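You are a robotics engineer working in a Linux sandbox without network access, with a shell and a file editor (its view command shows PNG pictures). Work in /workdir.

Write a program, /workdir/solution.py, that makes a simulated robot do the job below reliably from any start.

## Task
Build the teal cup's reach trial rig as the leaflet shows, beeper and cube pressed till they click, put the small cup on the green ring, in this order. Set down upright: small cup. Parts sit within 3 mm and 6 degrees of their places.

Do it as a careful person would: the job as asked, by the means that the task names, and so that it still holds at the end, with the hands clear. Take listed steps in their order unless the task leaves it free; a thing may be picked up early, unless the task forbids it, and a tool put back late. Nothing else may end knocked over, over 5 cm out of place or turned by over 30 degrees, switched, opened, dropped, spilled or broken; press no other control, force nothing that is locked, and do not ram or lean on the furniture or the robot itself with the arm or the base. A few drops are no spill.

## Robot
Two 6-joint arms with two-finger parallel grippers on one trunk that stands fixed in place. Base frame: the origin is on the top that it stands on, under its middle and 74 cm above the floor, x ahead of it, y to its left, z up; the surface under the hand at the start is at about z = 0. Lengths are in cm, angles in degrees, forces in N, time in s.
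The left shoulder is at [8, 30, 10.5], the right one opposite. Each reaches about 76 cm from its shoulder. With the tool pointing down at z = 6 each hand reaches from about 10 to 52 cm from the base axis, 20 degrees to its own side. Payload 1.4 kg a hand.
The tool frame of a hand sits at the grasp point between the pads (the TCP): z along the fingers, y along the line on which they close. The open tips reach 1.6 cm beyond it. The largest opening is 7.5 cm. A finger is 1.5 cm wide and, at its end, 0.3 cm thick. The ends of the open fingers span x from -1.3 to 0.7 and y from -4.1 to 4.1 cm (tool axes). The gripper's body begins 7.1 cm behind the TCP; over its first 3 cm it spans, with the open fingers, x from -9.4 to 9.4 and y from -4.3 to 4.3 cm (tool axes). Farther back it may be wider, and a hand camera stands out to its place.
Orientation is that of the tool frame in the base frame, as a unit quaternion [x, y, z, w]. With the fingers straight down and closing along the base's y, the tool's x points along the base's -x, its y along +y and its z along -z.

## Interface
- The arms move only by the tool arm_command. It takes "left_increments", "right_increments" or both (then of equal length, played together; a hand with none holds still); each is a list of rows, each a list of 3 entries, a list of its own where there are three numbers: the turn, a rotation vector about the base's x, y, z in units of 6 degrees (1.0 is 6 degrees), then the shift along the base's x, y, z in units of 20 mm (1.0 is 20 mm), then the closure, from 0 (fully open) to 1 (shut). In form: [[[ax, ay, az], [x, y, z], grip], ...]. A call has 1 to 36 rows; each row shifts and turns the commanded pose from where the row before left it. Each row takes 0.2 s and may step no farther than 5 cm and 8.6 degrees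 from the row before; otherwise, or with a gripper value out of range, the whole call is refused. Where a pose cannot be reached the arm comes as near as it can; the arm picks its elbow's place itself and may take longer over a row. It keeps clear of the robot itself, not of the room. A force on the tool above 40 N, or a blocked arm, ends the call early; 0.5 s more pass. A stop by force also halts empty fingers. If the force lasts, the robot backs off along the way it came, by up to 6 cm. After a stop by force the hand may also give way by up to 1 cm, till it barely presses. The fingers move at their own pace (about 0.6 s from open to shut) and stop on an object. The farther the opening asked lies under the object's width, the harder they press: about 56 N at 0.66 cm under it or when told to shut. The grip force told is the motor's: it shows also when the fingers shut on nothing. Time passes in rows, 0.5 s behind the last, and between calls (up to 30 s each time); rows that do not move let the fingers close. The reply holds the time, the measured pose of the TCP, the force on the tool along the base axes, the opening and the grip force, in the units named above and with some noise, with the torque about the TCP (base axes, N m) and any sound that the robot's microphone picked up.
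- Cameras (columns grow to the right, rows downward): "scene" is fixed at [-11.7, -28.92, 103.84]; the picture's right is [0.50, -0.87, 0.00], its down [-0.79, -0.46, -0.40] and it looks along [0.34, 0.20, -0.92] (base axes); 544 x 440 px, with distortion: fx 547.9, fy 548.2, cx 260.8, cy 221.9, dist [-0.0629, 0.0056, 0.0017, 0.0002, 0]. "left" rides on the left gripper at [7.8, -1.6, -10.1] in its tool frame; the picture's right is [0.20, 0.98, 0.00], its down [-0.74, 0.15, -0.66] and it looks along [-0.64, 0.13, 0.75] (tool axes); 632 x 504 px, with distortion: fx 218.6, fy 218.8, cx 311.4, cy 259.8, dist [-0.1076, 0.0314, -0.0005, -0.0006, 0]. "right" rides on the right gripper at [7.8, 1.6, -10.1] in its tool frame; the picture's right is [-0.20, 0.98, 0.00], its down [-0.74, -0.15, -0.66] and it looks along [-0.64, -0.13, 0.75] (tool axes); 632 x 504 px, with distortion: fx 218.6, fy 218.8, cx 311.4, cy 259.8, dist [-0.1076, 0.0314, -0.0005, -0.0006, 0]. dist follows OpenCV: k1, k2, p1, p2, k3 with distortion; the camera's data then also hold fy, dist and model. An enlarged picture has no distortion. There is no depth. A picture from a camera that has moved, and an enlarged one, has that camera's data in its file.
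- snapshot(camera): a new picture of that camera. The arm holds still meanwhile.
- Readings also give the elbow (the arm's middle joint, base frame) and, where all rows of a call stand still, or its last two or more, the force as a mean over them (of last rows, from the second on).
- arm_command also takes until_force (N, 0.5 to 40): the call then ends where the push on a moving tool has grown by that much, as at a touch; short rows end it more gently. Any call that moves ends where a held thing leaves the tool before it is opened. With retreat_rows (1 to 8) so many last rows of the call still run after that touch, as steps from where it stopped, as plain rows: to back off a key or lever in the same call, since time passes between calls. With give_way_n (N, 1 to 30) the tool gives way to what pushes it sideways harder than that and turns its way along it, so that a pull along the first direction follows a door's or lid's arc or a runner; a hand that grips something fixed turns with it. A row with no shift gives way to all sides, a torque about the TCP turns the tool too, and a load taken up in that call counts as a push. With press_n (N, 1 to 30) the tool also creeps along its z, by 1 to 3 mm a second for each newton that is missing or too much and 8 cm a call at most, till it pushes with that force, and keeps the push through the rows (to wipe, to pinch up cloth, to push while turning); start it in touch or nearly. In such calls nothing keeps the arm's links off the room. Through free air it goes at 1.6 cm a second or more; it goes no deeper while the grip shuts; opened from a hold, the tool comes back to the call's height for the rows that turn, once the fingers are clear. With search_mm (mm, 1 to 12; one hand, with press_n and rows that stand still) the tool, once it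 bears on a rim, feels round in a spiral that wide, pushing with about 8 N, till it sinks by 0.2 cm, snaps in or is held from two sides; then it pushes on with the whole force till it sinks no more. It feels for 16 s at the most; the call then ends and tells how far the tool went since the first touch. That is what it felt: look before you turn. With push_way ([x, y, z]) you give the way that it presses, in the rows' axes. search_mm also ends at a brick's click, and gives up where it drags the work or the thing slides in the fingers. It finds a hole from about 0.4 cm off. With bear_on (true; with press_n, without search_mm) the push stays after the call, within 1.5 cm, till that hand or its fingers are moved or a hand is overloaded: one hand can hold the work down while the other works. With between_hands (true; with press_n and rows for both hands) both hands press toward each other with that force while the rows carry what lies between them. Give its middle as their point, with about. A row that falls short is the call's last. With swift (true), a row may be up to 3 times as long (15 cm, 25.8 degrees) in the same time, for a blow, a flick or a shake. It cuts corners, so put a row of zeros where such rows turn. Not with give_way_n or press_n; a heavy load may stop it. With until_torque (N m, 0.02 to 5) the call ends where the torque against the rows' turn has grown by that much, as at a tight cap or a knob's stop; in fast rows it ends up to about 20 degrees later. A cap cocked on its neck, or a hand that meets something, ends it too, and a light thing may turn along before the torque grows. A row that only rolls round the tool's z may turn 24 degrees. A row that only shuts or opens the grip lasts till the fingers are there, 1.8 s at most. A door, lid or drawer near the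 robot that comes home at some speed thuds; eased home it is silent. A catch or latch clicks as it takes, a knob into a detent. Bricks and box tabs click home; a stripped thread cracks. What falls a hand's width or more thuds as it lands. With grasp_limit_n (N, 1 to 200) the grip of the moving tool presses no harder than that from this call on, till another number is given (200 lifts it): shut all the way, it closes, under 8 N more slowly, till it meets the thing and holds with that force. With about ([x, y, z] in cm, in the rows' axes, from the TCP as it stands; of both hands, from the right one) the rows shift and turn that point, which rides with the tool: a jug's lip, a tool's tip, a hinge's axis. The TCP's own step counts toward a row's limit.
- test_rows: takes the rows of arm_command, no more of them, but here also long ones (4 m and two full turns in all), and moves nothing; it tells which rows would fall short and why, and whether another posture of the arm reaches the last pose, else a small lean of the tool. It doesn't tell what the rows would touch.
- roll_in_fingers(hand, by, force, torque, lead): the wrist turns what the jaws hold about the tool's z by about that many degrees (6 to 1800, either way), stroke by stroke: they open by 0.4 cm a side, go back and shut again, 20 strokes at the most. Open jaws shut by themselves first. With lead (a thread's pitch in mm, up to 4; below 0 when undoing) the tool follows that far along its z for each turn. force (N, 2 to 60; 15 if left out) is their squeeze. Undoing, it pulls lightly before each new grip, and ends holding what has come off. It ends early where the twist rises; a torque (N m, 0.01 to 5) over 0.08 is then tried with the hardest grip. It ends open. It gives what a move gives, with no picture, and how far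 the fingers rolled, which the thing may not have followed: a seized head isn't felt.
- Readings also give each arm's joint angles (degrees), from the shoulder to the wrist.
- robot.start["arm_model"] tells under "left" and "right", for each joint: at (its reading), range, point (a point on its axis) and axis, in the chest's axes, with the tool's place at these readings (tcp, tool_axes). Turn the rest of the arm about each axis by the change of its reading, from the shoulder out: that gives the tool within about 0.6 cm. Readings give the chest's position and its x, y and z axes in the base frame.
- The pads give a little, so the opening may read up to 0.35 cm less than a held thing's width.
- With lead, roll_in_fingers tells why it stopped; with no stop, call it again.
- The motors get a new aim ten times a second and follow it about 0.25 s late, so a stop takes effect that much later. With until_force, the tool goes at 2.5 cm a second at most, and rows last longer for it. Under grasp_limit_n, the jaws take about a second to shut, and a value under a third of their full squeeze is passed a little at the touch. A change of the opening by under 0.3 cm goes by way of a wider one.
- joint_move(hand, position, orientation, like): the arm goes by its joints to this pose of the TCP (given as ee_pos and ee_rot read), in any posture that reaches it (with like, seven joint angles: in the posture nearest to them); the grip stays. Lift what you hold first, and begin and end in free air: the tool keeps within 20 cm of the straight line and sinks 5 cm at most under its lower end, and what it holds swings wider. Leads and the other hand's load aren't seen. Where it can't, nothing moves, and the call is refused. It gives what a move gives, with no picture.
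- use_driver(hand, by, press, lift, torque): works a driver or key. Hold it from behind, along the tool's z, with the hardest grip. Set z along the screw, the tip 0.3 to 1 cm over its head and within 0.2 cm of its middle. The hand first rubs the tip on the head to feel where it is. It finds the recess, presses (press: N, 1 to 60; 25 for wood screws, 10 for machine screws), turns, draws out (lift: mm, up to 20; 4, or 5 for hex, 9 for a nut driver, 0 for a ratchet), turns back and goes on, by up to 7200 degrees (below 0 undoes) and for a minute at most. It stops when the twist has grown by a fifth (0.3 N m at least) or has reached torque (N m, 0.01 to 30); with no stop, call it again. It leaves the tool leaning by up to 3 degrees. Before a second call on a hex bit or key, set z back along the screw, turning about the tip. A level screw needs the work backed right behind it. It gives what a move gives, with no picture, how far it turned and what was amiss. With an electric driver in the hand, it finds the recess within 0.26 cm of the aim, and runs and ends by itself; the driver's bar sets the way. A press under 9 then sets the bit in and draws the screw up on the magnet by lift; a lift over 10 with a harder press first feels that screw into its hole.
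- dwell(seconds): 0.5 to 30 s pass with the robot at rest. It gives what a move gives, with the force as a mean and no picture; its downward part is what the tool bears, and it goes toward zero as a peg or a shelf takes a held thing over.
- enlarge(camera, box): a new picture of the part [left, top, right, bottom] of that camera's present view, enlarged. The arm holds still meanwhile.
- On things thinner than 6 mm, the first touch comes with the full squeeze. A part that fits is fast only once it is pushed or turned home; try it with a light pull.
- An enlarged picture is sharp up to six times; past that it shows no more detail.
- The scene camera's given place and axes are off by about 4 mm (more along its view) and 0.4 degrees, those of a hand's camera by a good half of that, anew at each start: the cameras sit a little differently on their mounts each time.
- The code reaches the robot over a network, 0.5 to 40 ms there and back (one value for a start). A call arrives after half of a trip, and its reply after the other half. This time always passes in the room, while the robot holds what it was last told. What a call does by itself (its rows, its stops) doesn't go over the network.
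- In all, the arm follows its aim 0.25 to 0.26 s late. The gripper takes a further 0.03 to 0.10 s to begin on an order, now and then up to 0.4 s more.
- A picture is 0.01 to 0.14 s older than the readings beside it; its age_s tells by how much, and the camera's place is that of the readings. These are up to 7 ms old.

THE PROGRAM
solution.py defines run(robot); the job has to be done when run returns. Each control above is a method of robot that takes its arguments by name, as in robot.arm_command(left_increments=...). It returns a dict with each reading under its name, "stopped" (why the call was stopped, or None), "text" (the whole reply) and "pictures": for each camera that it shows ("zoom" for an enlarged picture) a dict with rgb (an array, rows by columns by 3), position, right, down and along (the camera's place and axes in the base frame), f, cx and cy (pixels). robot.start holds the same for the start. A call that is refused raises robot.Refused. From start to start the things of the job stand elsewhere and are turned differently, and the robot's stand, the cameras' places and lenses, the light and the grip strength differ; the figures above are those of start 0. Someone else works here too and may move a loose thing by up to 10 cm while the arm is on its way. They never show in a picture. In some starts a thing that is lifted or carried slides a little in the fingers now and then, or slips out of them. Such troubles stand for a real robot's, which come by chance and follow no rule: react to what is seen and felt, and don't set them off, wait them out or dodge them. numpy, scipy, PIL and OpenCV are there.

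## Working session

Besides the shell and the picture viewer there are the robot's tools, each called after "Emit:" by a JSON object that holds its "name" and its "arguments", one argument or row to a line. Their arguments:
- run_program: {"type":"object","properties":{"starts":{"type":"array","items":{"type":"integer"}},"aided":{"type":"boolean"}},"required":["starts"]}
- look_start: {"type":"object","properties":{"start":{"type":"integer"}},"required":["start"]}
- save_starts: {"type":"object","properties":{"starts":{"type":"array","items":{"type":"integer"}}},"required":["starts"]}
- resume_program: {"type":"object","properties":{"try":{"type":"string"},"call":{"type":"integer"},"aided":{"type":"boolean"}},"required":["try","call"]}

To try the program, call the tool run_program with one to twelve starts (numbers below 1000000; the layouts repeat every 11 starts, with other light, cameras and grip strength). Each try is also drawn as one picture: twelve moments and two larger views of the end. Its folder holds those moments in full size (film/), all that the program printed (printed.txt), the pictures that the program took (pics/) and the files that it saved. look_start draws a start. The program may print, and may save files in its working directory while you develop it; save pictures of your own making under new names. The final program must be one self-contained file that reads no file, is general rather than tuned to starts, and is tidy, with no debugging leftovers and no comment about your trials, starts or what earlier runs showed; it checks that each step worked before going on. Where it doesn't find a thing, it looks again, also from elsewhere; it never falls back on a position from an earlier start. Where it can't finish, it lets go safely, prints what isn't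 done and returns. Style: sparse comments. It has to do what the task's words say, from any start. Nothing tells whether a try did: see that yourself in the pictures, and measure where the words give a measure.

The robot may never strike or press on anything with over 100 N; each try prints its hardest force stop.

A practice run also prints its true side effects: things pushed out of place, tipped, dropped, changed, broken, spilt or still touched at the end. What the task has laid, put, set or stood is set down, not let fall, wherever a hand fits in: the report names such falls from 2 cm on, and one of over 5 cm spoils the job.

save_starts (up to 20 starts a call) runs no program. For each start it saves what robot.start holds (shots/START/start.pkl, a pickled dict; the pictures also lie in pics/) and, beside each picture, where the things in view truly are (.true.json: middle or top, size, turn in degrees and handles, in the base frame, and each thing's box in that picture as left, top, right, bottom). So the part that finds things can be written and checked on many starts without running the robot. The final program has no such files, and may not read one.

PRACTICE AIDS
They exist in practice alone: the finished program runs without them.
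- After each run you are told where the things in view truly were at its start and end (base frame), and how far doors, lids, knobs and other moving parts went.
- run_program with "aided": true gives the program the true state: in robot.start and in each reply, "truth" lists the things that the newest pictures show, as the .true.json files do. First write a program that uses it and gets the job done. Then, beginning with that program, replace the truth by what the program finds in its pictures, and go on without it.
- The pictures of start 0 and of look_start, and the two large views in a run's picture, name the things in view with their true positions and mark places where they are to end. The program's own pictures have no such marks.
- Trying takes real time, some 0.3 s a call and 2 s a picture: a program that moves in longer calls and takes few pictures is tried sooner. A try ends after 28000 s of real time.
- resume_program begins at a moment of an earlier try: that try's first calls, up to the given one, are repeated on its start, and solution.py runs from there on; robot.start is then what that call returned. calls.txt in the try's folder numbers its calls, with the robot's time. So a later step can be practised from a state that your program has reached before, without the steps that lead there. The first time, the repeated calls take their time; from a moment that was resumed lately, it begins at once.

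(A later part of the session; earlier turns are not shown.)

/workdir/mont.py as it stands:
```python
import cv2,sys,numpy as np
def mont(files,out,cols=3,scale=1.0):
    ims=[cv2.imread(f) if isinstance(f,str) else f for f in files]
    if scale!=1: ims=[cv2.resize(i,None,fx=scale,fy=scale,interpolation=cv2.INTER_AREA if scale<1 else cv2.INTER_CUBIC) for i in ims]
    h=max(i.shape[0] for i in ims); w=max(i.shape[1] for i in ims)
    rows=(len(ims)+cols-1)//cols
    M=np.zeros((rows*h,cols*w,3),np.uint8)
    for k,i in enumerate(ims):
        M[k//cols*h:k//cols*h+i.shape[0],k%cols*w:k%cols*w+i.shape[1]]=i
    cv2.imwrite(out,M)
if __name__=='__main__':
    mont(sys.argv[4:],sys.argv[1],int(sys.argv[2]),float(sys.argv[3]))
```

View /workdir/tmp/a.png

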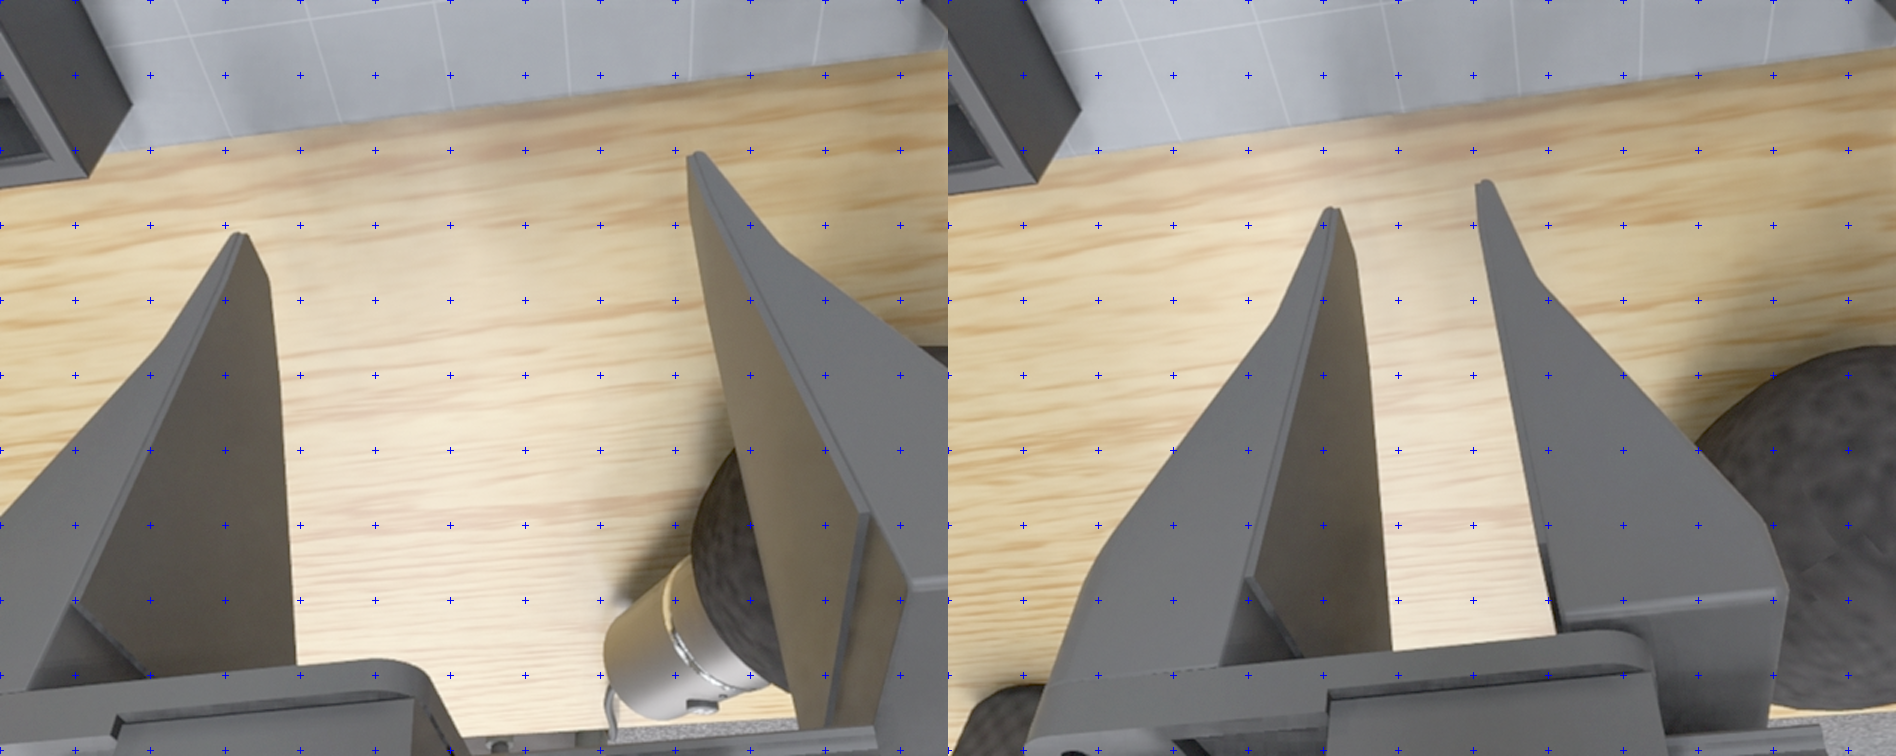

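```bash
cd /workdir && ls && wc -l src/* && cat src/a_geom.py src/b_shapes.py
```

```text
dev.py
dims.json
dims.py
exp_head.py
kin.py
mont.py
pics
rect.py
runs
shots
solution.py
src
start0
t1.py
t2.py
t3.py
t4.py
t5.py
tmp
   79 src/a_geom.py
  186 src/b_shapes.py
  246 src/c_vision.py
  511 total
"""Builds the reach trial rig with the right arm, guided by model fits in its hand camera's pictures."""
import cv2
import numpy as np
from scipy.ndimage import maximum_filter1d
from scipy.spatial import ConvexHull
from scipy.spatial.transform import Rotation

DEG = np.pi / 180
UP = np.array([0.0, 0.0, 1.0])


class Trouble(Exception):
    """A step did not work out."""


# ---------------------------------------------------------------- geometry

def frame(position=(0, 0, 0), yaw=0.0):
    T = np.eye(4)
    c, s = np.cos(yaw * DEG), np.sin(yaw * DEG)
    T[:2, :2] = [[c, -s], [s, c]]
    T[:3, 3] = position
    return T


def tool_frame(position, yaw=0.0, lean=0.0, roll=0.0):
    """Fingers down; a positive lean swings their tips away from the camera's side."""
    T = frame(position)
    T[:3, :3] = Rotation.from_euler("ZYX", [yaw, -lean, roll], degrees=True).as_matrix() * [-1, 1, -1]
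    return T


def inverse(T):
    out = np.eye(4)
    out[:3, :3] = T[:3, :3].T
    out[:3, 3] = -T[:3, :3].T @ T[:3, 3]
    return out


def apply(T, points):
    return np.asarray(points, float) @ T[:3, :3].T + T[:3, 3]


def nudged(T, twist):
    """T shifted by twist[:3] and turned about its own origin by twist[3:], both in the outer axes."""
    out = T.copy()
    out[:3, 3] += twist[:3]
    out[:3, :3] = Rotation.from_rotvec(twist[3:]).as_matrix() @ T[:3, :3]
    return out


def twist_between(A, B):
    return np.r_[B[:3, 3] - A[:3, 3], Rotation.from_matrix(B[:3, :3] @ A[:3, :3].T).as_rotvec()]


def raised(T, height):
    return frame((0, 0, height)) @ T


def yaw_of(T):
    return np.arctan2(T[1, 0], T[0, 0]) / DEG


def tilt_of(T):
    return np.arccos(np.clip(T[2, 2], -1, 1)) / DEG


def wrap(angle, period=360.0):
    return (angle + period / 2) % period - period / 2


def norm(v):
    return np.linalg.norm(v, axis=-1)


def spread(shift, turn):
    """Standard deviations of a twist, from cm and degrees."""
    return np.r_[np.broadcast_to(shift, 3), np.broadcast_to(turn, 3) * DEG]


# ---------------------------------------------------------------- shapes

PAINT = dict(
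    wood=(205, 165, 100), board=(170, 125, 75), plate=(128, 125, 125), dark=(48, 46, 46), green=(55, 135, 55),
    blue=(50, 80, 180), white=(200, 195, 190), orange=(215, 100, 35), metal=(185, 175, 165), slot=(95, 88, 82),
    teal=(40, 135, 125), yellow=(240, 195, 15), lining=(170, 165, 155), hand=(48, 46, 46))
MATERIAL = {name: k for k, name in enumerate(PAINT)}
TONE_AXES = np.array([[0.2, 0.2, 0.2], [1.0, -1.0, 0.0], [0.45, 0.45, -0.9]], np.float32)


def tone(rgb):
    """Log brightness and two log colour ratios: differences of these don't depend on the light."""
    return np.log(np.asarray(rgb, np.float32) + 10) @ TONE_AXES.T


TONES = tone(list(PAINT.values()))


class Block:
    """A convex solid, given by its corners."""

    def __init__(self, corners, paint):
        self.corners = np.asarray(corners, float)
        self.material = MATERIAL[paint]
        self.planes = np.unique(ConvexHull(self.corners).equations.round(6), axis=0)

    def hit(self, origin, rays):
        rate = rays @ self.planes[:, :3].T
        rate[np.abs(rate) < 1e-9] = 1e-9
        t = -(self.planes[:, :3] @ origin + self.planes[:, 3]) / rate
        entry = np.where(rate < 0, t, -np.inf)
        face, near = entry.argmax(1), entry.max(1)
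        met = (near > 0) & (near < np.where(rate > 0, t, np.inf).min(1))
        return np.where(met, near, np.inf), self.planes[face, :3]

    def depth_of(self, points):
        return -(points @ self.planes[:, :3].T + self.planes[:, 3]).max(1)

    def edges(self, eye, step):
        on = np.abs(self.corners @ self.planes[:, :3].T + self.planes[:, 3]) < 1e-4
        pairs = np.argwhere(np.triu(on.astype(int) @ on.T >= 2, 1))
        return [line(self.corners[i], self.corners[j], step) for i, j in pairs]


class Tube:
    """An upright tube, or a cylinder if it has no bore."""

    def __init__(self, x, y, bore, radius, z0, z1, paint):
        self.centre = np.array([x, y, 0.0])
        self.bore, self.radius, self.z0, self.z1 = bore, radius, z0, z1
        self.material = MATERIAL[paint]
        self.corners = np.array([[x + a, y + b, z] for a in (-radius, radius) for b in (-radius, radius) for z in (z0, z1)])

    def hit(self, origin, rays):
        o = origin - self.centre
        best, normal = np.full(len(rays), np.inf), np.zeros_like(rays)
        a, b = (rays[:, :2] ** 2).sum(1) + 1e-12, rays[:, :2] @ o[:2]
        for radius, side in ((self.radius, 1), (self.bore, -1)):
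            if radius > 0:
                root = b * b - a * (o[:2] @ o[:2] - radius ** 2)
                t = (-b - side * np.sqrt(np.abs(root))) / a
                p = o + t[:, None] * rays
                met = (root > 0) & (t > 0) & (t < best) & (p[:, 2] > self.z0) & (p[:, 2] < self.z1)
                best[met], normal[met] = t[met], p[met] * [1, 1, 0] * side / radius
        for z, side in ((self.z1, 1), (self.z0, -1)):
            t = (z - o[2]) / np.where(np.abs(rays[:, 2]) < 1e-9, 1e-9, rays[:, 2])
            r = norm(o[:2] + t[:, None] * rays[:, :2])
            met = (t > 0) & (t < best) & (r >= self.bore) & (r <= self.radius)
            best[met], normal[met] = t[met], UP * side
        return best, normal

    def depth_of(self, points):
        r = norm(points[:, :2] - self.centre[:2])
        return np.min([self.radius - r, points[:, 2] - self.z0, self.z1 - points[:, 2]], axis=0)

    def edges(self, eye, step):
        out = []
        for radius in filter(None, (self.bore, self.radius)):
            a = np.linspace(0, 2 * np.pi, max(16, int(2 * np.pi * radius / step)), endpoint=False)
            outward = np.c_[np.cos(a), np.sin(a), 0 * a]
            out += [(self.centre + radius * outward + UP * z, np.cross(UP, outward)) for z in (self.z0, self.z1)]
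        to_eye = (eye - self.centre)[:2]
        if norm(to_eye) > self.radius:
            for side in (1, -1):
                a = np.arctan2(to_eye[1], to_eye[0]) + side * np.arccos(self.radius / norm(to_eye))
                p = self.centre + self.radius * np.array([np.cos(a), np.sin(a), 0])
                out.append(line(p + UP * self.z0, p + UP * self.z1, step))
        return out


def line(a, b, step):
    length = norm(b - a)
    count = max(1, int(round(length / step * min(1.0, (4.0 / length) ** 0.35))))
    if length < 0.2:
        count = 0
    shares = (np.arange(count) + 1.0) / (count + 1)
    return a + shares[:, None] * (b - a), np.tile((b - a) / length, (count, 1))


def box(x, y, size_x, size_y, z0, z1, paint):
    return Block([[x + a * size_x / 2, y + b * size_y / 2, z] for a in (-1, 1) for b in (-1, 1) for z in (z0, z1)], paint)


def collar(x, y, inner, outer, z0, z1, paint):
    wall, middle = (outer - inner) / 2, (outer + inner) / 4
    return ([box(x + s * middle, y, wall, outer, z0, z1, paint) for s in (-1, 1)]
            + [box(x, y + s * middle, outer, wall, z0, z1, paint) for s in (-1, 1)])


# Every thing has its origin in the middle of its underside; lengths are in cm.
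PLATE_TOP, BOARD_TOP, SOCKET_TOP = 1.4, 0.8, 3.6
POST_X, POST_Y, POST_LENGTH = 8.0, 5.5, 11.0
BEEPER_SEAT, CUP_SEAT = (-6.0, -2.0), (4.0, -2.5)
KIT = {"post 1": (-8.5, -0.5), "post 2": (-2.0, -0.5), "cube": (3.5, -0.5), "beeper": (10.0, -0.5),
       "screen": (0.0, 6.0), "rail": (-1.0, -7.5)}
SHAPES = {
    "base": [box(0, 0, 21.92, 15.9, 0, PLATE_TOP, "plate"),
             Tube(*BEEPER_SEAT, 2.06, 2.44, PLATE_TOP, 2.0, "dark"),
             Tube(*CUP_SEAT, 3.71, 4.3, PLATE_TOP, 1.78, "green"),
             *[b for s in (-1, 1) for b in collar(s * POST_X, POST_Y, 2.2, 3.06, PLATE_TOP, SOCKET_TOP, "dark")],
             *[box(s * POST_X, POST_Y, 2.2, 2.2, PLATE_TOP, 1.45, "dark") for s in (-1, 1)]],
    "board": [box(0, 0, 24.96, 18.0, 0, BOARD_TOP, "board"),
              *[b for post in ("post 1", "post 2") for b in collar(*KIT[post], 2.36, 3.02, BOARD_TOP, 2.0, "board")],
              *[box(s * 5, KIT["screen"][1] + t * 0.7, 1.95, 0.8, BOARD_TOP, 2.4, "board") for s in (-1, 1) for t in (-1, 1)]],
    "beeper": [Tube(0, 0, 0, 1.96, 0, 2.34, "blue"), Tube(0, 0, 0, 1.39, 2.34, 2.37, "white")],
    "post": [box(0, 0, 0.8, 0.8, 0, POST_LENGTH - 0.02, "slot"), box(0, 0, 0.8, 0.8, POST_LENGTH - 0.02, POST_LENGTH, "metal"),
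             *[box(a * 0.65, b * 0.65, 0.66, 0.66, 0, POST_LENGTH, "metal") for a in (-1, 1) for b in (-1, 1)]],
    "screen": [box(0, 0, 14.93, 0.43, 0.02, 7.56, "orange")],
    "rail": [box(0, 0, 18.93, 2.85, 1.03, 1.8, "dark"), box(0, 0, 0.95, 0.95, 1.8, 3.0, "dark"),
             *[box(s * 8.025, 0, 2.88, 2.85, 0, 1.03, "dark") for s in (-1, 1)]],
    "cube": [box(0, 0, 3.6, 3.6, 0, 3.58, "white"), box(0, 0, 3.62, 2.56, 0.48, 3.04, "dark"), box(0, 0, 2.56, 3.62, 0.48, 3.04, "dark")],
    "cup": [Tube(0, 0, 3.1, 3.3, 0, 3.05, "teal"), Tube(0, 0, 3.1, 3.3, 3.05, 5.68, "yellow"), Tube(0, 0, 3.1, 3.3, 5.68, 8.0, "teal"),
            Tube(0, 0, 3.0, 3.1, 0, 7.0, "lining"), Tube(0, 0, 0, 3.1, 0, 0.3, "lining")],
}


def hand_shape(opening, margin=0.0):
    """The right gripper in its tool frame: two tapered fingers, the body and the motor."""
    solids = []
    for side in (-1, 1):
        for levels in (((1.6, 0.6, -1.2, 0.3), (-0.5, 0.9, -2.6, 0.7), (-3.0, 1.2, -4.6, 1.4)),
                       ((-3.0, 1.2, -4.6, 1.4), (-5.2, 1.4, -8.4, 2.1), (-7.1, 1.4, -8.4, 2.1))):
            solids.append(Block([[x, side * (opening / 2 + y), z + margin]
                                 for z, front, back, thick in levels
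                                 for x in (front + margin, back - margin) for y in (-margin, thick + margin)], "hand"))
    solids.append(box(-4.1, 0, 9.8 + 2 * margin, 2 * max(4.6, opening / 2 + 2.2), -9.5, -6.3 + margin, "hand"))
    solids.append(box(-4.4, 0, 6.2, 6.2, -18, -9.5, "hand"))
    return solids


class Thing:
    def __init__(self, name, pose, solids=None):
        self.name, self.kind, self.pose = name, name.split()[0], pose
        self.solids = solids or SHAPES[self.kind]
        corners = np.vstack([s.corners for s in self.solids])
        self.low, self.high = corners.min(0), corners.max(0)
        self.middle, self.radius = (self.low + self.high) / 2, norm(self.high - self.low) / 2

    @property
    def place(self):
        return self.pose[:3, 3]

    @property
    def centre(self):
        return apply(self.pose, self.middle)


def cast(things, origin, rays):
    """Distance, material, normal and owner of what each unit ray meets first; the table lies behind it all."""
    distance = np.where(rays[:, 2] < -1e-3, -origin[2] / np.minimum(rays[:, 2], -1e-3), 1e3)
    material, owner = np.full(len(rays), MATERIAL["wood"]), np.full(len(rays), -1)
    normal = np.tile(UP, (len(rays), 1))
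    for k, thing in enumerate(things):
        near = np.flatnonzero(norm(np.cross(rays, thing.centre - origin)) < thing.radius + 0.1)
        if not len(near):
            continue
        R = thing.pose[:3, :3]
        local_origin, local_rays = (origin - thing.place) @ R, rays[near] @ R
        for solid in thing.solids:
            t, n = solid.hit(local_origin, local_rays)
            met = t < distance[near]
            at = near[met]
            distance[at], material[at], normal[at], owner[at] = t[met], solid.material, n[met] @ R.T, k
    return distance, material, normal, owner
```

```bash
cd /workdir && cat src/c_vision.py dev.py kin.py exp_head.py
```

```text
# ---------------------------------------------------------------- fitting shapes to pictures

class View:
    """A picture with its lens. The pose that goes with it is kept apart, since it is estimated."""

    def __init__(self, picture):
        self.rgb = np.asarray(picture["rgb"], np.float32)
        self.tones = tone(cv2.GaussianBlur(self.rgb, (0, 0), 0.6))
        self.size = np.array(self.rgb.shape[1::-1])
        self.focal = np.array([picture["f"], picture.get("fy") or picture["f"]], float)
        self.centre = np.array([picture["cx"], picture["cy"]], float)
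        self.dist = np.zeros(5) if picture.get("dist") is None else np.asarray(picture["dist"], float)
        self.told = frame(picture["position"])
        axes = np.array([picture["right"], picture["down"], picture["along"]], float).T
        self.told[:3, :3] = Rotation.from_matrix(axes).as_matrix()

    def project(self, local):
        xy = local[..., :2] / np.maximum(local[..., 2:], 0.2)
        x, y = xy[..., 0], xy[..., 1]
        k1, k2, p1, p2, k3 = self.dist
        r2 = np.minimum(x * x + y * y, 6.0)
        radial = 1 + r2 * (k1 + r2 * (k2 + r2 * k3))
        bent = np.stack([x * radial + 2 * p1 * x * y + p2 * (r2 + 2 * x * x),
                         y * radial + p1 * (r2 + 2 * y * y) + 2 * p2 * x * y], -1)
        return bent * self.focal + self.centre

    def inside(self, local, border=4):
        pixels = self.project(local)
        return (local[..., 2] > 2) & (pixels > border).all(-1) & (pixels < self.size - 1 - border).all(-1)


class Outline:
    """Points on the visible edges of some things in one view, with the change of tone to be expected across each."""

    def __init__(self, view, camera, things, fitted, gap=7.0):
        self.view = view
        eye, to_camera = camera[:3, 3], inverse(camera)
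        parts = []
        for k in fitted:
            thing = things[k]
            step = np.clip(gap * norm(thing.centre - eye) / view.focal[0], 0.15, thing.radius / 4)
            local_eye = apply(inverse(thing.pose), eye)
            edges = [e for solid in thing.solids for e in solid.edges(local_eye, step)]
            local = np.vstack([e[0] for e in edges])
            parts.append((local, apply(thing.pose, local), np.vstack([e[1] for e in edges]) @ thing.pose[:3, :3].T,
                          np.full(len(local), k)))
        local, points, tangents, owner = (np.concatenate(p) for p in zip(*parts))
        reach = norm(points - eye)
        rays = (points - eye) / reach[:, None]
        across = np.cross(rays, tangents)
        keep = view.inside(apply(to_camera, points)) & (norm(across) > 0.15)
        keep[keep] = cast(things, eye, rays[keep])[0] > reach[keep] - 0.06
        local, points, tangents, owner, rays = local[keep], points[keep], tangents[keep], owner[keep], rays[keep]
        across = across[keep] / norm(across[keep])[:, None]
        depth, material, normal, _ = zip(*(cast(things, eye, rays + s * across / view.focal[0]) for s in (-1, 1)))
        shade = [np.c_[0.27 * (np.maximum(n[:, 2], 0) - 1), np.zeros((len(n), 2))] for n in normal]
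        change = TONES[material[1]] + shade[1] - TONES[material[0]] - shade[0]
        same = material[0] == material[1]
        crease = ((normal[0] * normal[1]).sum(1) < 0.5) | (np.abs(depth[0] - depth[1]) > 0.6)
        unsigned = norm(change) < 0.15
        keep = (~same | crease) & (material[0] != MATERIAL["hand"]) & (material[1] != MATERIAL["hand"])
        keep &= ~unsigned | (material[0] == MATERIAL["metal"]) | (material[1] == MATERIAL["metal"])
        change[unsigned] = [0.2, 0, 0]
        self.local, self.owner, self.change, self.unsigned = local[keep], owner[keep], change[keep], unsigned[keep]
        self.weight = np.where(same, 0.35, np.clip(norm(change) / 0.45, 0.35, 1.0))[keep]
        seen = apply(to_camera, points[keep])
        pixels = view.project(seen)
        along = view.project(seen + 0.01 * tangents[keep] @ camera[:3, :3]) - pixels
        self.along = along / norm(along)[:, None]
        self.normal = self.along[:, ::-1] * [-1, 1]
        side = view.project(seen + 0.01 * across[keep] @ camera[:3, :3]) - pixels
        self.normal *= np.sign((side * self.normal).sum(1))[:, None]
        self.locate(camera, things)

    def locate(self, camera, things):
        """Pixels of the points, and how they move with the points."""
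        self.points = np.zeros_like(self.local)
        for k in np.unique(self.owner):
            self.points[self.owner == k] = apply(things[k].pose, self.local[self.owner == k])
        seen = apply(inverse(camera), self.points)
        self.pixels = self.view.project(seen)
        self.slope = np.stack([self.view.project(seen + 1e-3 * axis) - self.pixels for axis in camera[:3, :3]], -1) / 1e-3

    def strips(self, image, reach, sideways):
        offsets = np.arange(-reach, reach + 1)
        at = (self.pixels[:, None, None] + sideways[:, None, None] * self.along[:, None, None]
              + offsets[:, None] * self.normal[:, None, None]).astype(np.float32)
        flat = at.reshape(-1, len(offsets), 2)
        rows = [cv2.remap(image, part, None, cv2.INTER_LINEAR, borderMode=cv2.BORDER_REPLICATE)
                for part in np.array_split(flat, len(flat) // 30000 + 1)]
        return np.concatenate(rows).reshape(at.shape[:3] + (3,))

    def response(self, strips):
        """How well each place on the strips shows the expected edge: 1 is its full contrast."""
        step = strips[..., 3:, :] - strips[..., :-3, :]
        step = (step[..., 1:, :] + step[..., :-1, :]) / 2
        size = norm(self.change)[:, None, None]
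        match = np.einsum("nabc,nc->nab", step, self.change.astype(np.float32)) / size
        match[self.unsigned] = np.abs(match[self.unsigned])
        stray = np.sqrt(np.maximum((step ** 2).sum(-1) - match ** 2, 0))
        return (match - 0.35 * stray) / size

    def field(self, reach):
        """Edge evidence around each point, for trying many poses at once."""
        self.stride = max(3, reach // 6)
        sideways = np.arange(-(reach // self.stride), reach // self.stride + 1) * float(self.stride)
        response = self.response(self.strips(self.view.tones, reach + 2, sideways))
        crest = response >= maximum_filter1d(response, 3, axis=-1)
        return (np.clip((response - 0.1) / 0.35, 0, 1) * crest).astype(np.float32)

    def match(self, reach):
        """Picks the likeliest edge across each point, to a fraction of a pixel."""
        sideways = np.array([-1.5, 0.0, 1.5])
        response = self.response(self.strips(self.view.tones, reach + 4, sideways).mean(1, keepdims=True))[:, 0]
        offsets = np.arange(-reach - 2, reach + 3)
        crest = (response >= maximum_filter1d(response, 3, axis=-1)) & (np.abs(offsets) <= reach)
        merit = np.clip(response - 0.1, 0, 0.7) * crest * np.exp(-(offsets / (reach + 1.0)) ** 2)
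        best, rows = np.clip(merit.argmax(1), 2, len(offsets) - 3), np.arange(len(merit))
        self.quality = np.clip((response[rows, best] - 0.12) / 0.25, 0, 1) * (merit.max(1) > 0)
        raw = self.strips(self.view.rgb, reach + 4, sideways).mean(1)
        around = raw[rows[:, None], best[:, None] + np.arange(5 + 2) - 1]
        direction = around[:, 5] - around[:, 1]
        rise = np.einsum("nkc,nc->nk", np.diff(around, axis=1), direction)
        rise = np.maximum(rise - 0.3 * rise.max(1, keepdims=True), 0) + 1e-6
        fine = (rise * (np.arange(6) - 2.5)).sum(1) / rise.sum(1)
        self.target = self.pixels + (offsets[best] + fine)[:, None] * self.normal

    def error(self):
        return ((self.target - self.pixels) * self.normal).sum(1)


class Fit:
    """Adjusts a camera's pose and the poses of things until their edges lie on those in the camera's pictures.

    doubt maps "camera" and the things to be adjusted to a 6 x n matrix: the twists that each may be off by, at one sigma.
    Riders are things that move with the camera. Things not in used only hide others.
    """

    def __init__(self, views, camera, things, used, doubt, riders=()):
        self.views, self.things = views, things
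        self.used = [k for k, t in enumerate(things) if t in used]
        self.riders = [k for k, t in enumerate(things) if t in riders]
        self.first_camera, self.first = camera, [t.pose for t in things]
        self.doubt, self.columns, count = {}, {}, 0
        for key, matrix in doubt.items():
            key = key if key == "camera" else things.index(key)
            matrix = np.diag(matrix) if np.ndim(matrix) == 1 else matrix
            self.doubt[key] = matrix[:, norm(matrix.T) > 0]
            self.columns[key] = slice(count, count + self.doubt[key].shape[1])
            count += self.doubt[key].shape[1]
        self.set(np.zeros(count))

    def twist(self, key):
        return self.doubt[key] @ self.state[self.columns[key]] if key in self.doubt else np.zeros(6)

    def set(self, state):
        self.state = state
        self.camera = nudged(self.first_camera, self.twist("camera"))
        carried = self.camera @ inverse(self.first_camera)
        for k, thing in enumerate(self.things):
            if k in self.doubt or k in self.riders:
                pose = nudged(self.first[k], self.twist(k))
                thing.pose = carried @ pose if k in self.riders else pose

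    def outlines(self, gap=7.0):
        outlines = [Outline(view, self.camera, self.things, self.used, gap) for view in self.views]
        return [o for o in outlines if len(o.owner)]

    def jacobian(self, outline, direction):
        pull = np.einsum("ni,nij->nj", direction, outline.slope)
        J = np.zeros((len(pull), len(self.state)))
        for key, matrix in self.doubt.items():
            if key == "camera":
                rows, pivot, sign = ~np.isin(outline.owner, self.riders), self.camera[:3, 3], -1
            else:
                rows, pivot, sign = outline.owner == key, self.things[key].place, 1
            lever = np.cross(outline.points[rows] - pivot, pull[rows])
            J[rows, self.columns[key]] = sign * np.c_[pull[rows], lever] @ matrix
        return J

    def search(self, tries=3000):
        """A particle search over all that is in doubt, in the first view."""
        outline = Outline(self.views[0], self.camera, self.things, self.used, 10.0)
        if len(outline.owner) < 8:
            return self
        across, along = (self.jacobian(outline, d).astype(np.float32) for d in (outline.normal, outline.along))
        sigma = np.percentile(norm(across), 80)
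        reach = int(np.clip(3 * sigma + 3, 6, 70))
        field = outline.field(reach)
        rows = np.arange(len(field)) * field[0].size
        random = np.random.default_rng(1)
        states = self.state + random.normal(size=(tries, len(self.state))) * 1.2
        states[0] = self.state
        scale = 0.4
        while True:
            slack = max(1.0, sigma * scale * 0.7)
            pooled = cv2.GaussianBlur(maximum_filter1d(field, 2 * int(round(slack)) + 1, axis=-1).reshape(-1, field.shape[2]),
                                      (2 * int(slack) + 1, 1), 0).ravel()
            moves = (states - self.state).astype(np.float32)
            i = np.clip(np.rint(moves @ along.T / outline.stride) + field.shape[1] // 2, 0, field.shape[1] - 1)
            j = np.clip(np.rint(moves @ across.T) + reach, 0, 2 * reach)
            score = pooled[rows + (i * field.shape[2] + j).astype(int)] @ outline.weight / outline.weight.sum()
            order = np.argsort(0.002 * (states ** 2).sum(1) - score)
            if sigma * scale < 0.7:
                break
            elite = states[order[:tries // 30]]
            states = np.repeat(elite, 20, axis=0)
            states = np.vstack([elite, states + random.normal(size=states.shape) * scale * random.uniform(0.3, 1, (len(states), 1))])
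            scale *= 0.65
        self.set(states[order[0]])
        return self

    def refine(self, reaches=(6, 4, 3, 2)):
        self.found, self.information = [], np.eye(len(self.state))
        for reach in reaches:
            self.found = self.outlines()
            for outline in self.found:
                outline.match(reach)
            for _ in range(4):
                information, gradient = np.eye(len(self.state)), -self.state
                for outline in self.found:
                    J, error = self.jacobian(outline, outline.normal), outline.error()
                    weight = 0.5 * outline.weight * outline.quality / (1 + (error / (0.3 * reach)) ** 2) ** 1.5
                    information = information + J.T @ (J * weight[:, None])
                    gradient = gradient + J.T @ (weight * error)
                self.information = information
                self.set(self.state + np.linalg.solve(information, gradient))
                for outline in self.found:
                    outline.locate(self.camera, self.things)
        return self

    def support(self, thing=None):
        """The share of a thing's expected edges that the pictures show, and how many were expected."""
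        total = agreed = 0.0
        for outline in self.found:
            rows = slice(None) if thing is None else outline.owner == self.things.index(thing)
            total += outline.weight[rows].sum()
            agreed += (outline.weight * outline.quality * np.exp(-(outline.error() / 1.5) ** 2))[rows].sum()
        return agreed / max(total, 1e-6), total

    def covariance(self, key):
        key = key if key == "camera" else self.things.index(key)
        block = np.linalg.inv(self.information)[self.columns[key], self.columns[key]]
        return self.doubt[key] @ block @ self.doubt[key].T

import glob,json,pickle,os,time,sys
for f in sorted(glob.glob('/workdir/src/[a-z]_*.py')): exec(compile(open(f).read(),f,'exec'))
from mont import mont
np.set_printoptions(precision=2,suppress=True,linewidth=170)
def loadpic(f):
    f=f[:-4] if f.endswith('.png') else f
    P=json.load(open(f+'.json')); P['rgb']=cv2.imread(f+'.png')[:,:,::-1].copy(); return P
NAMES={'trial base':'base','slotted post':'post','orange screen':'screen','top rail':'rail','marker cube':'cube','blue beeper':'beeper','small cup':'cup'}
def truth_things(tr):
    out={}
    for t in tr:
        if t['name'] in NAMES:
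            n=NAMES[t['name']]
            if n=='post': n='post 2' if 'post 1' in out else 'post 1'
            out[n]=Thing(n,frame([*t['centre'][:2],t['foot_top_z'][0]],t['yaw']))
    if all(k in out for k in KIT):
        A=np.array([KIT[k] for k in KIT]); B=np.array([out[k].place[:2] for k in KIT]); a=A-A.mean(0); b=B-B.mean(0)
        yaw=np.arctan2((a[:,0]*b[:,1]-a[:,1]*b[:,0]).sum(),(a*b).sum())/DEG
        T=frame((0,0,0),yaw); T[:2,3]=B.mean(0)-T[:2,:2]@A.mean(0); out['board']=Thing('board',T)
    return out
def draw(fit,k=0,s=1,outs=None):
    v=fit.views[k]; im=cv2.resize(v.rgb[:,:,::-1].astype('u1'),None,fx=s,fy=s,interpolation=cv2.INTER_CUBIC)
    for o in (fit.found if outs is None else outs):
        if o.view is v:
            good=(o.quality>0.3)&(np.abs(o.error())<1.2) if hasattr(o,'quality') else np.ones(len(o.pixels),bool)
            for p,g in zip(o.pixels,good):
                cv2.circle(im,tuple(np.rint(((p+.5)*s-.5)*16).astype(int)),16 if s==1 else 22,(0,255,0) if g else (255,0,255),-1,cv2.LINE_AA,4)
    return im
def meas(r,h='right'):
    T=np.eye(4); T[:3,3]=r[h+'_ee_pos']; T[:3,:3]=Rotation.from_quat(r[h+'_ee_rot']).as_matrix(); return T
def shots_of(d):
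    log=pickle.load(open(d+'/log.pkl','rb')); files=sorted(f for f in glob.glob(d+'/pics/*.png') if '/000_' not in f)
    out=[]; k=0
    for tag,cmd,r,p in log[1:]:
        if tag=='go': last=r
        if tag in('snap','zoom'):
            P=loadpic(files[k]); k+=1
            if tag=='snap': out.append(dict(r=last,cmd=cmd,views=[View(P)],truth=r.get('truth')))
            else: out[-1]['views'].append(View(P))
    return log[0][2],out
import numpy as np, pickle
from scipy.spatial.transform import Rotation as Ro
from scipy.optimize import least_squares
class Arm:
    def __init__(s, model, chest):
        J=[0,1,3,4,5,6]
        s.at=np.array(model['at'])[J]; s.rng=np.array(model['range'])[J]
        s.pt=np.array(model['point'])[J]+chest; s.ax=np.array(model['axis'])[J]
        s.ax/=np.linalg.norm(s.ax,axis=1)[:,None]
        s.T0=np.eye(4); s.T0[:3,3]=np.array(model['tcp'])+chest
        s.T0[:3,:3]=Ro.from_matrix(np.array(model['tool_axes']).T).as_matrix()
    def fk(s,q):
        T=np.eye(4)
        for p,a,d in zip(s.pt,s.ax,np.radians(np.array(q)-s.at)):
            M=np.eye(4); M[:3,:3]=Ro.from_rotvec(a*d).as_matrix(); M[:3,3]=p-M[:3,:3]@p
            T=T@M
        return T@s.T0
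    def ik(s,T,q0=None):
        def res(q):
            F=s.fk(q); return np.r_[F[:3,3]-T[:3,3],20*Ro.from_matrix(F[:3,:3]@T[:3,:3].T).as_rotvec()]
        r=least_squares(res,s.at if q0 is None else q0,bounds=s.rng.T)
        return r.x,np.linalg.norm(r.fun)
def pose(p,yaw=0,lean=0,roll=0):
    T=np.eye(4); T[:3,3]=p
    T[:3,:3]=Ro.from_euler('ZYX',[yaw,-lean,roll],degrees=True).as_matrix()@np.diag([-1,1,-1.])
    return T
import numpy as np, pickle
from scipy.spatial.transform import Rotation as Ro
np.set_printoptions(precision=2,suppress=True,linewidth=160)
def pose(p,yaw=0,lean=0,roll=0):
    T=np.eye(4); T[:3,3]=p
    T[:3,:3]=Ro.from_euler('ZYX',[yaw,-lean,roll],degrees=True).as_matrix()@np.diag([-1,1,-1.])
    return T
def meas(r,h='right'):
    T=np.eye(4); T[:3,3]=r[h+'_ee_pos']; T[:3,:3]=Ro.from_quat(r[h+'_ee_rot']).as_matrix(); return T
class X:
    def __init__(s,robot):
        s.robot=robot; s.log=[]; s.cmd={h:meas(robot.start,h) for h in('left','right')}; s.rec(robot.start,'start')
    def rec(s,r,tag):
        s.log.append((tag,s.cmd['right'].copy(),{k:v for k,v in r.items() if k!='pictures'},{k:{a:b for a,b in v.items() if a!='rgb'} for k,v in r.get('pictures',{}).items()}))
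        if r.get('stopped'): print(tag,r['stopped'])
        return r
    def go(s,T,g=0,tag='go',v=3,h='right',**kw):
        c=s.cmd[h]; d=T[:3,3]-c[:3,3]; w=np.degrees(Ro.from_matrix(T[:3,:3]@c[:3,:3].T).as_rotvec())
        n=int(max(1,np.ceil(np.linalg.norm(d)/v),np.ceil(np.linalg.norm(w)/7)))
        r=s.robot.arm_command(**{h+'_increments':[[list(w/6/n),list(d/2/n),g]]*n},**kw)
        s.cmd[h]=T.copy()
        return s.rec(r,tag)
    def snap(s,c='right'): return s.rec(s.robot.snapshot(camera=c),'snap')
    def zoom(s,box,c='right'): return s.rec(s.robot.enlarge(camera=c,box=[int(b) for b in box]),'zoom')
    def scene(s,p,w):
        P=s.robot.start['pictures']['scene']; c=np.array([P['right'],P['down'],P['along']])@(np.array(p)-P['position'])
        u=np.array([P['f']*c[0]/c[2]+P['cx'],P['f']*c[1]/c[2]+P['cy']])
        return s.zoom([u[0]-w/2,u[1]-w*.404,u[0]+w/2,u[1]+w*.404],'scene')
    def save(s): pickle.dump(s.log,open('log.pkl','wb'))
```

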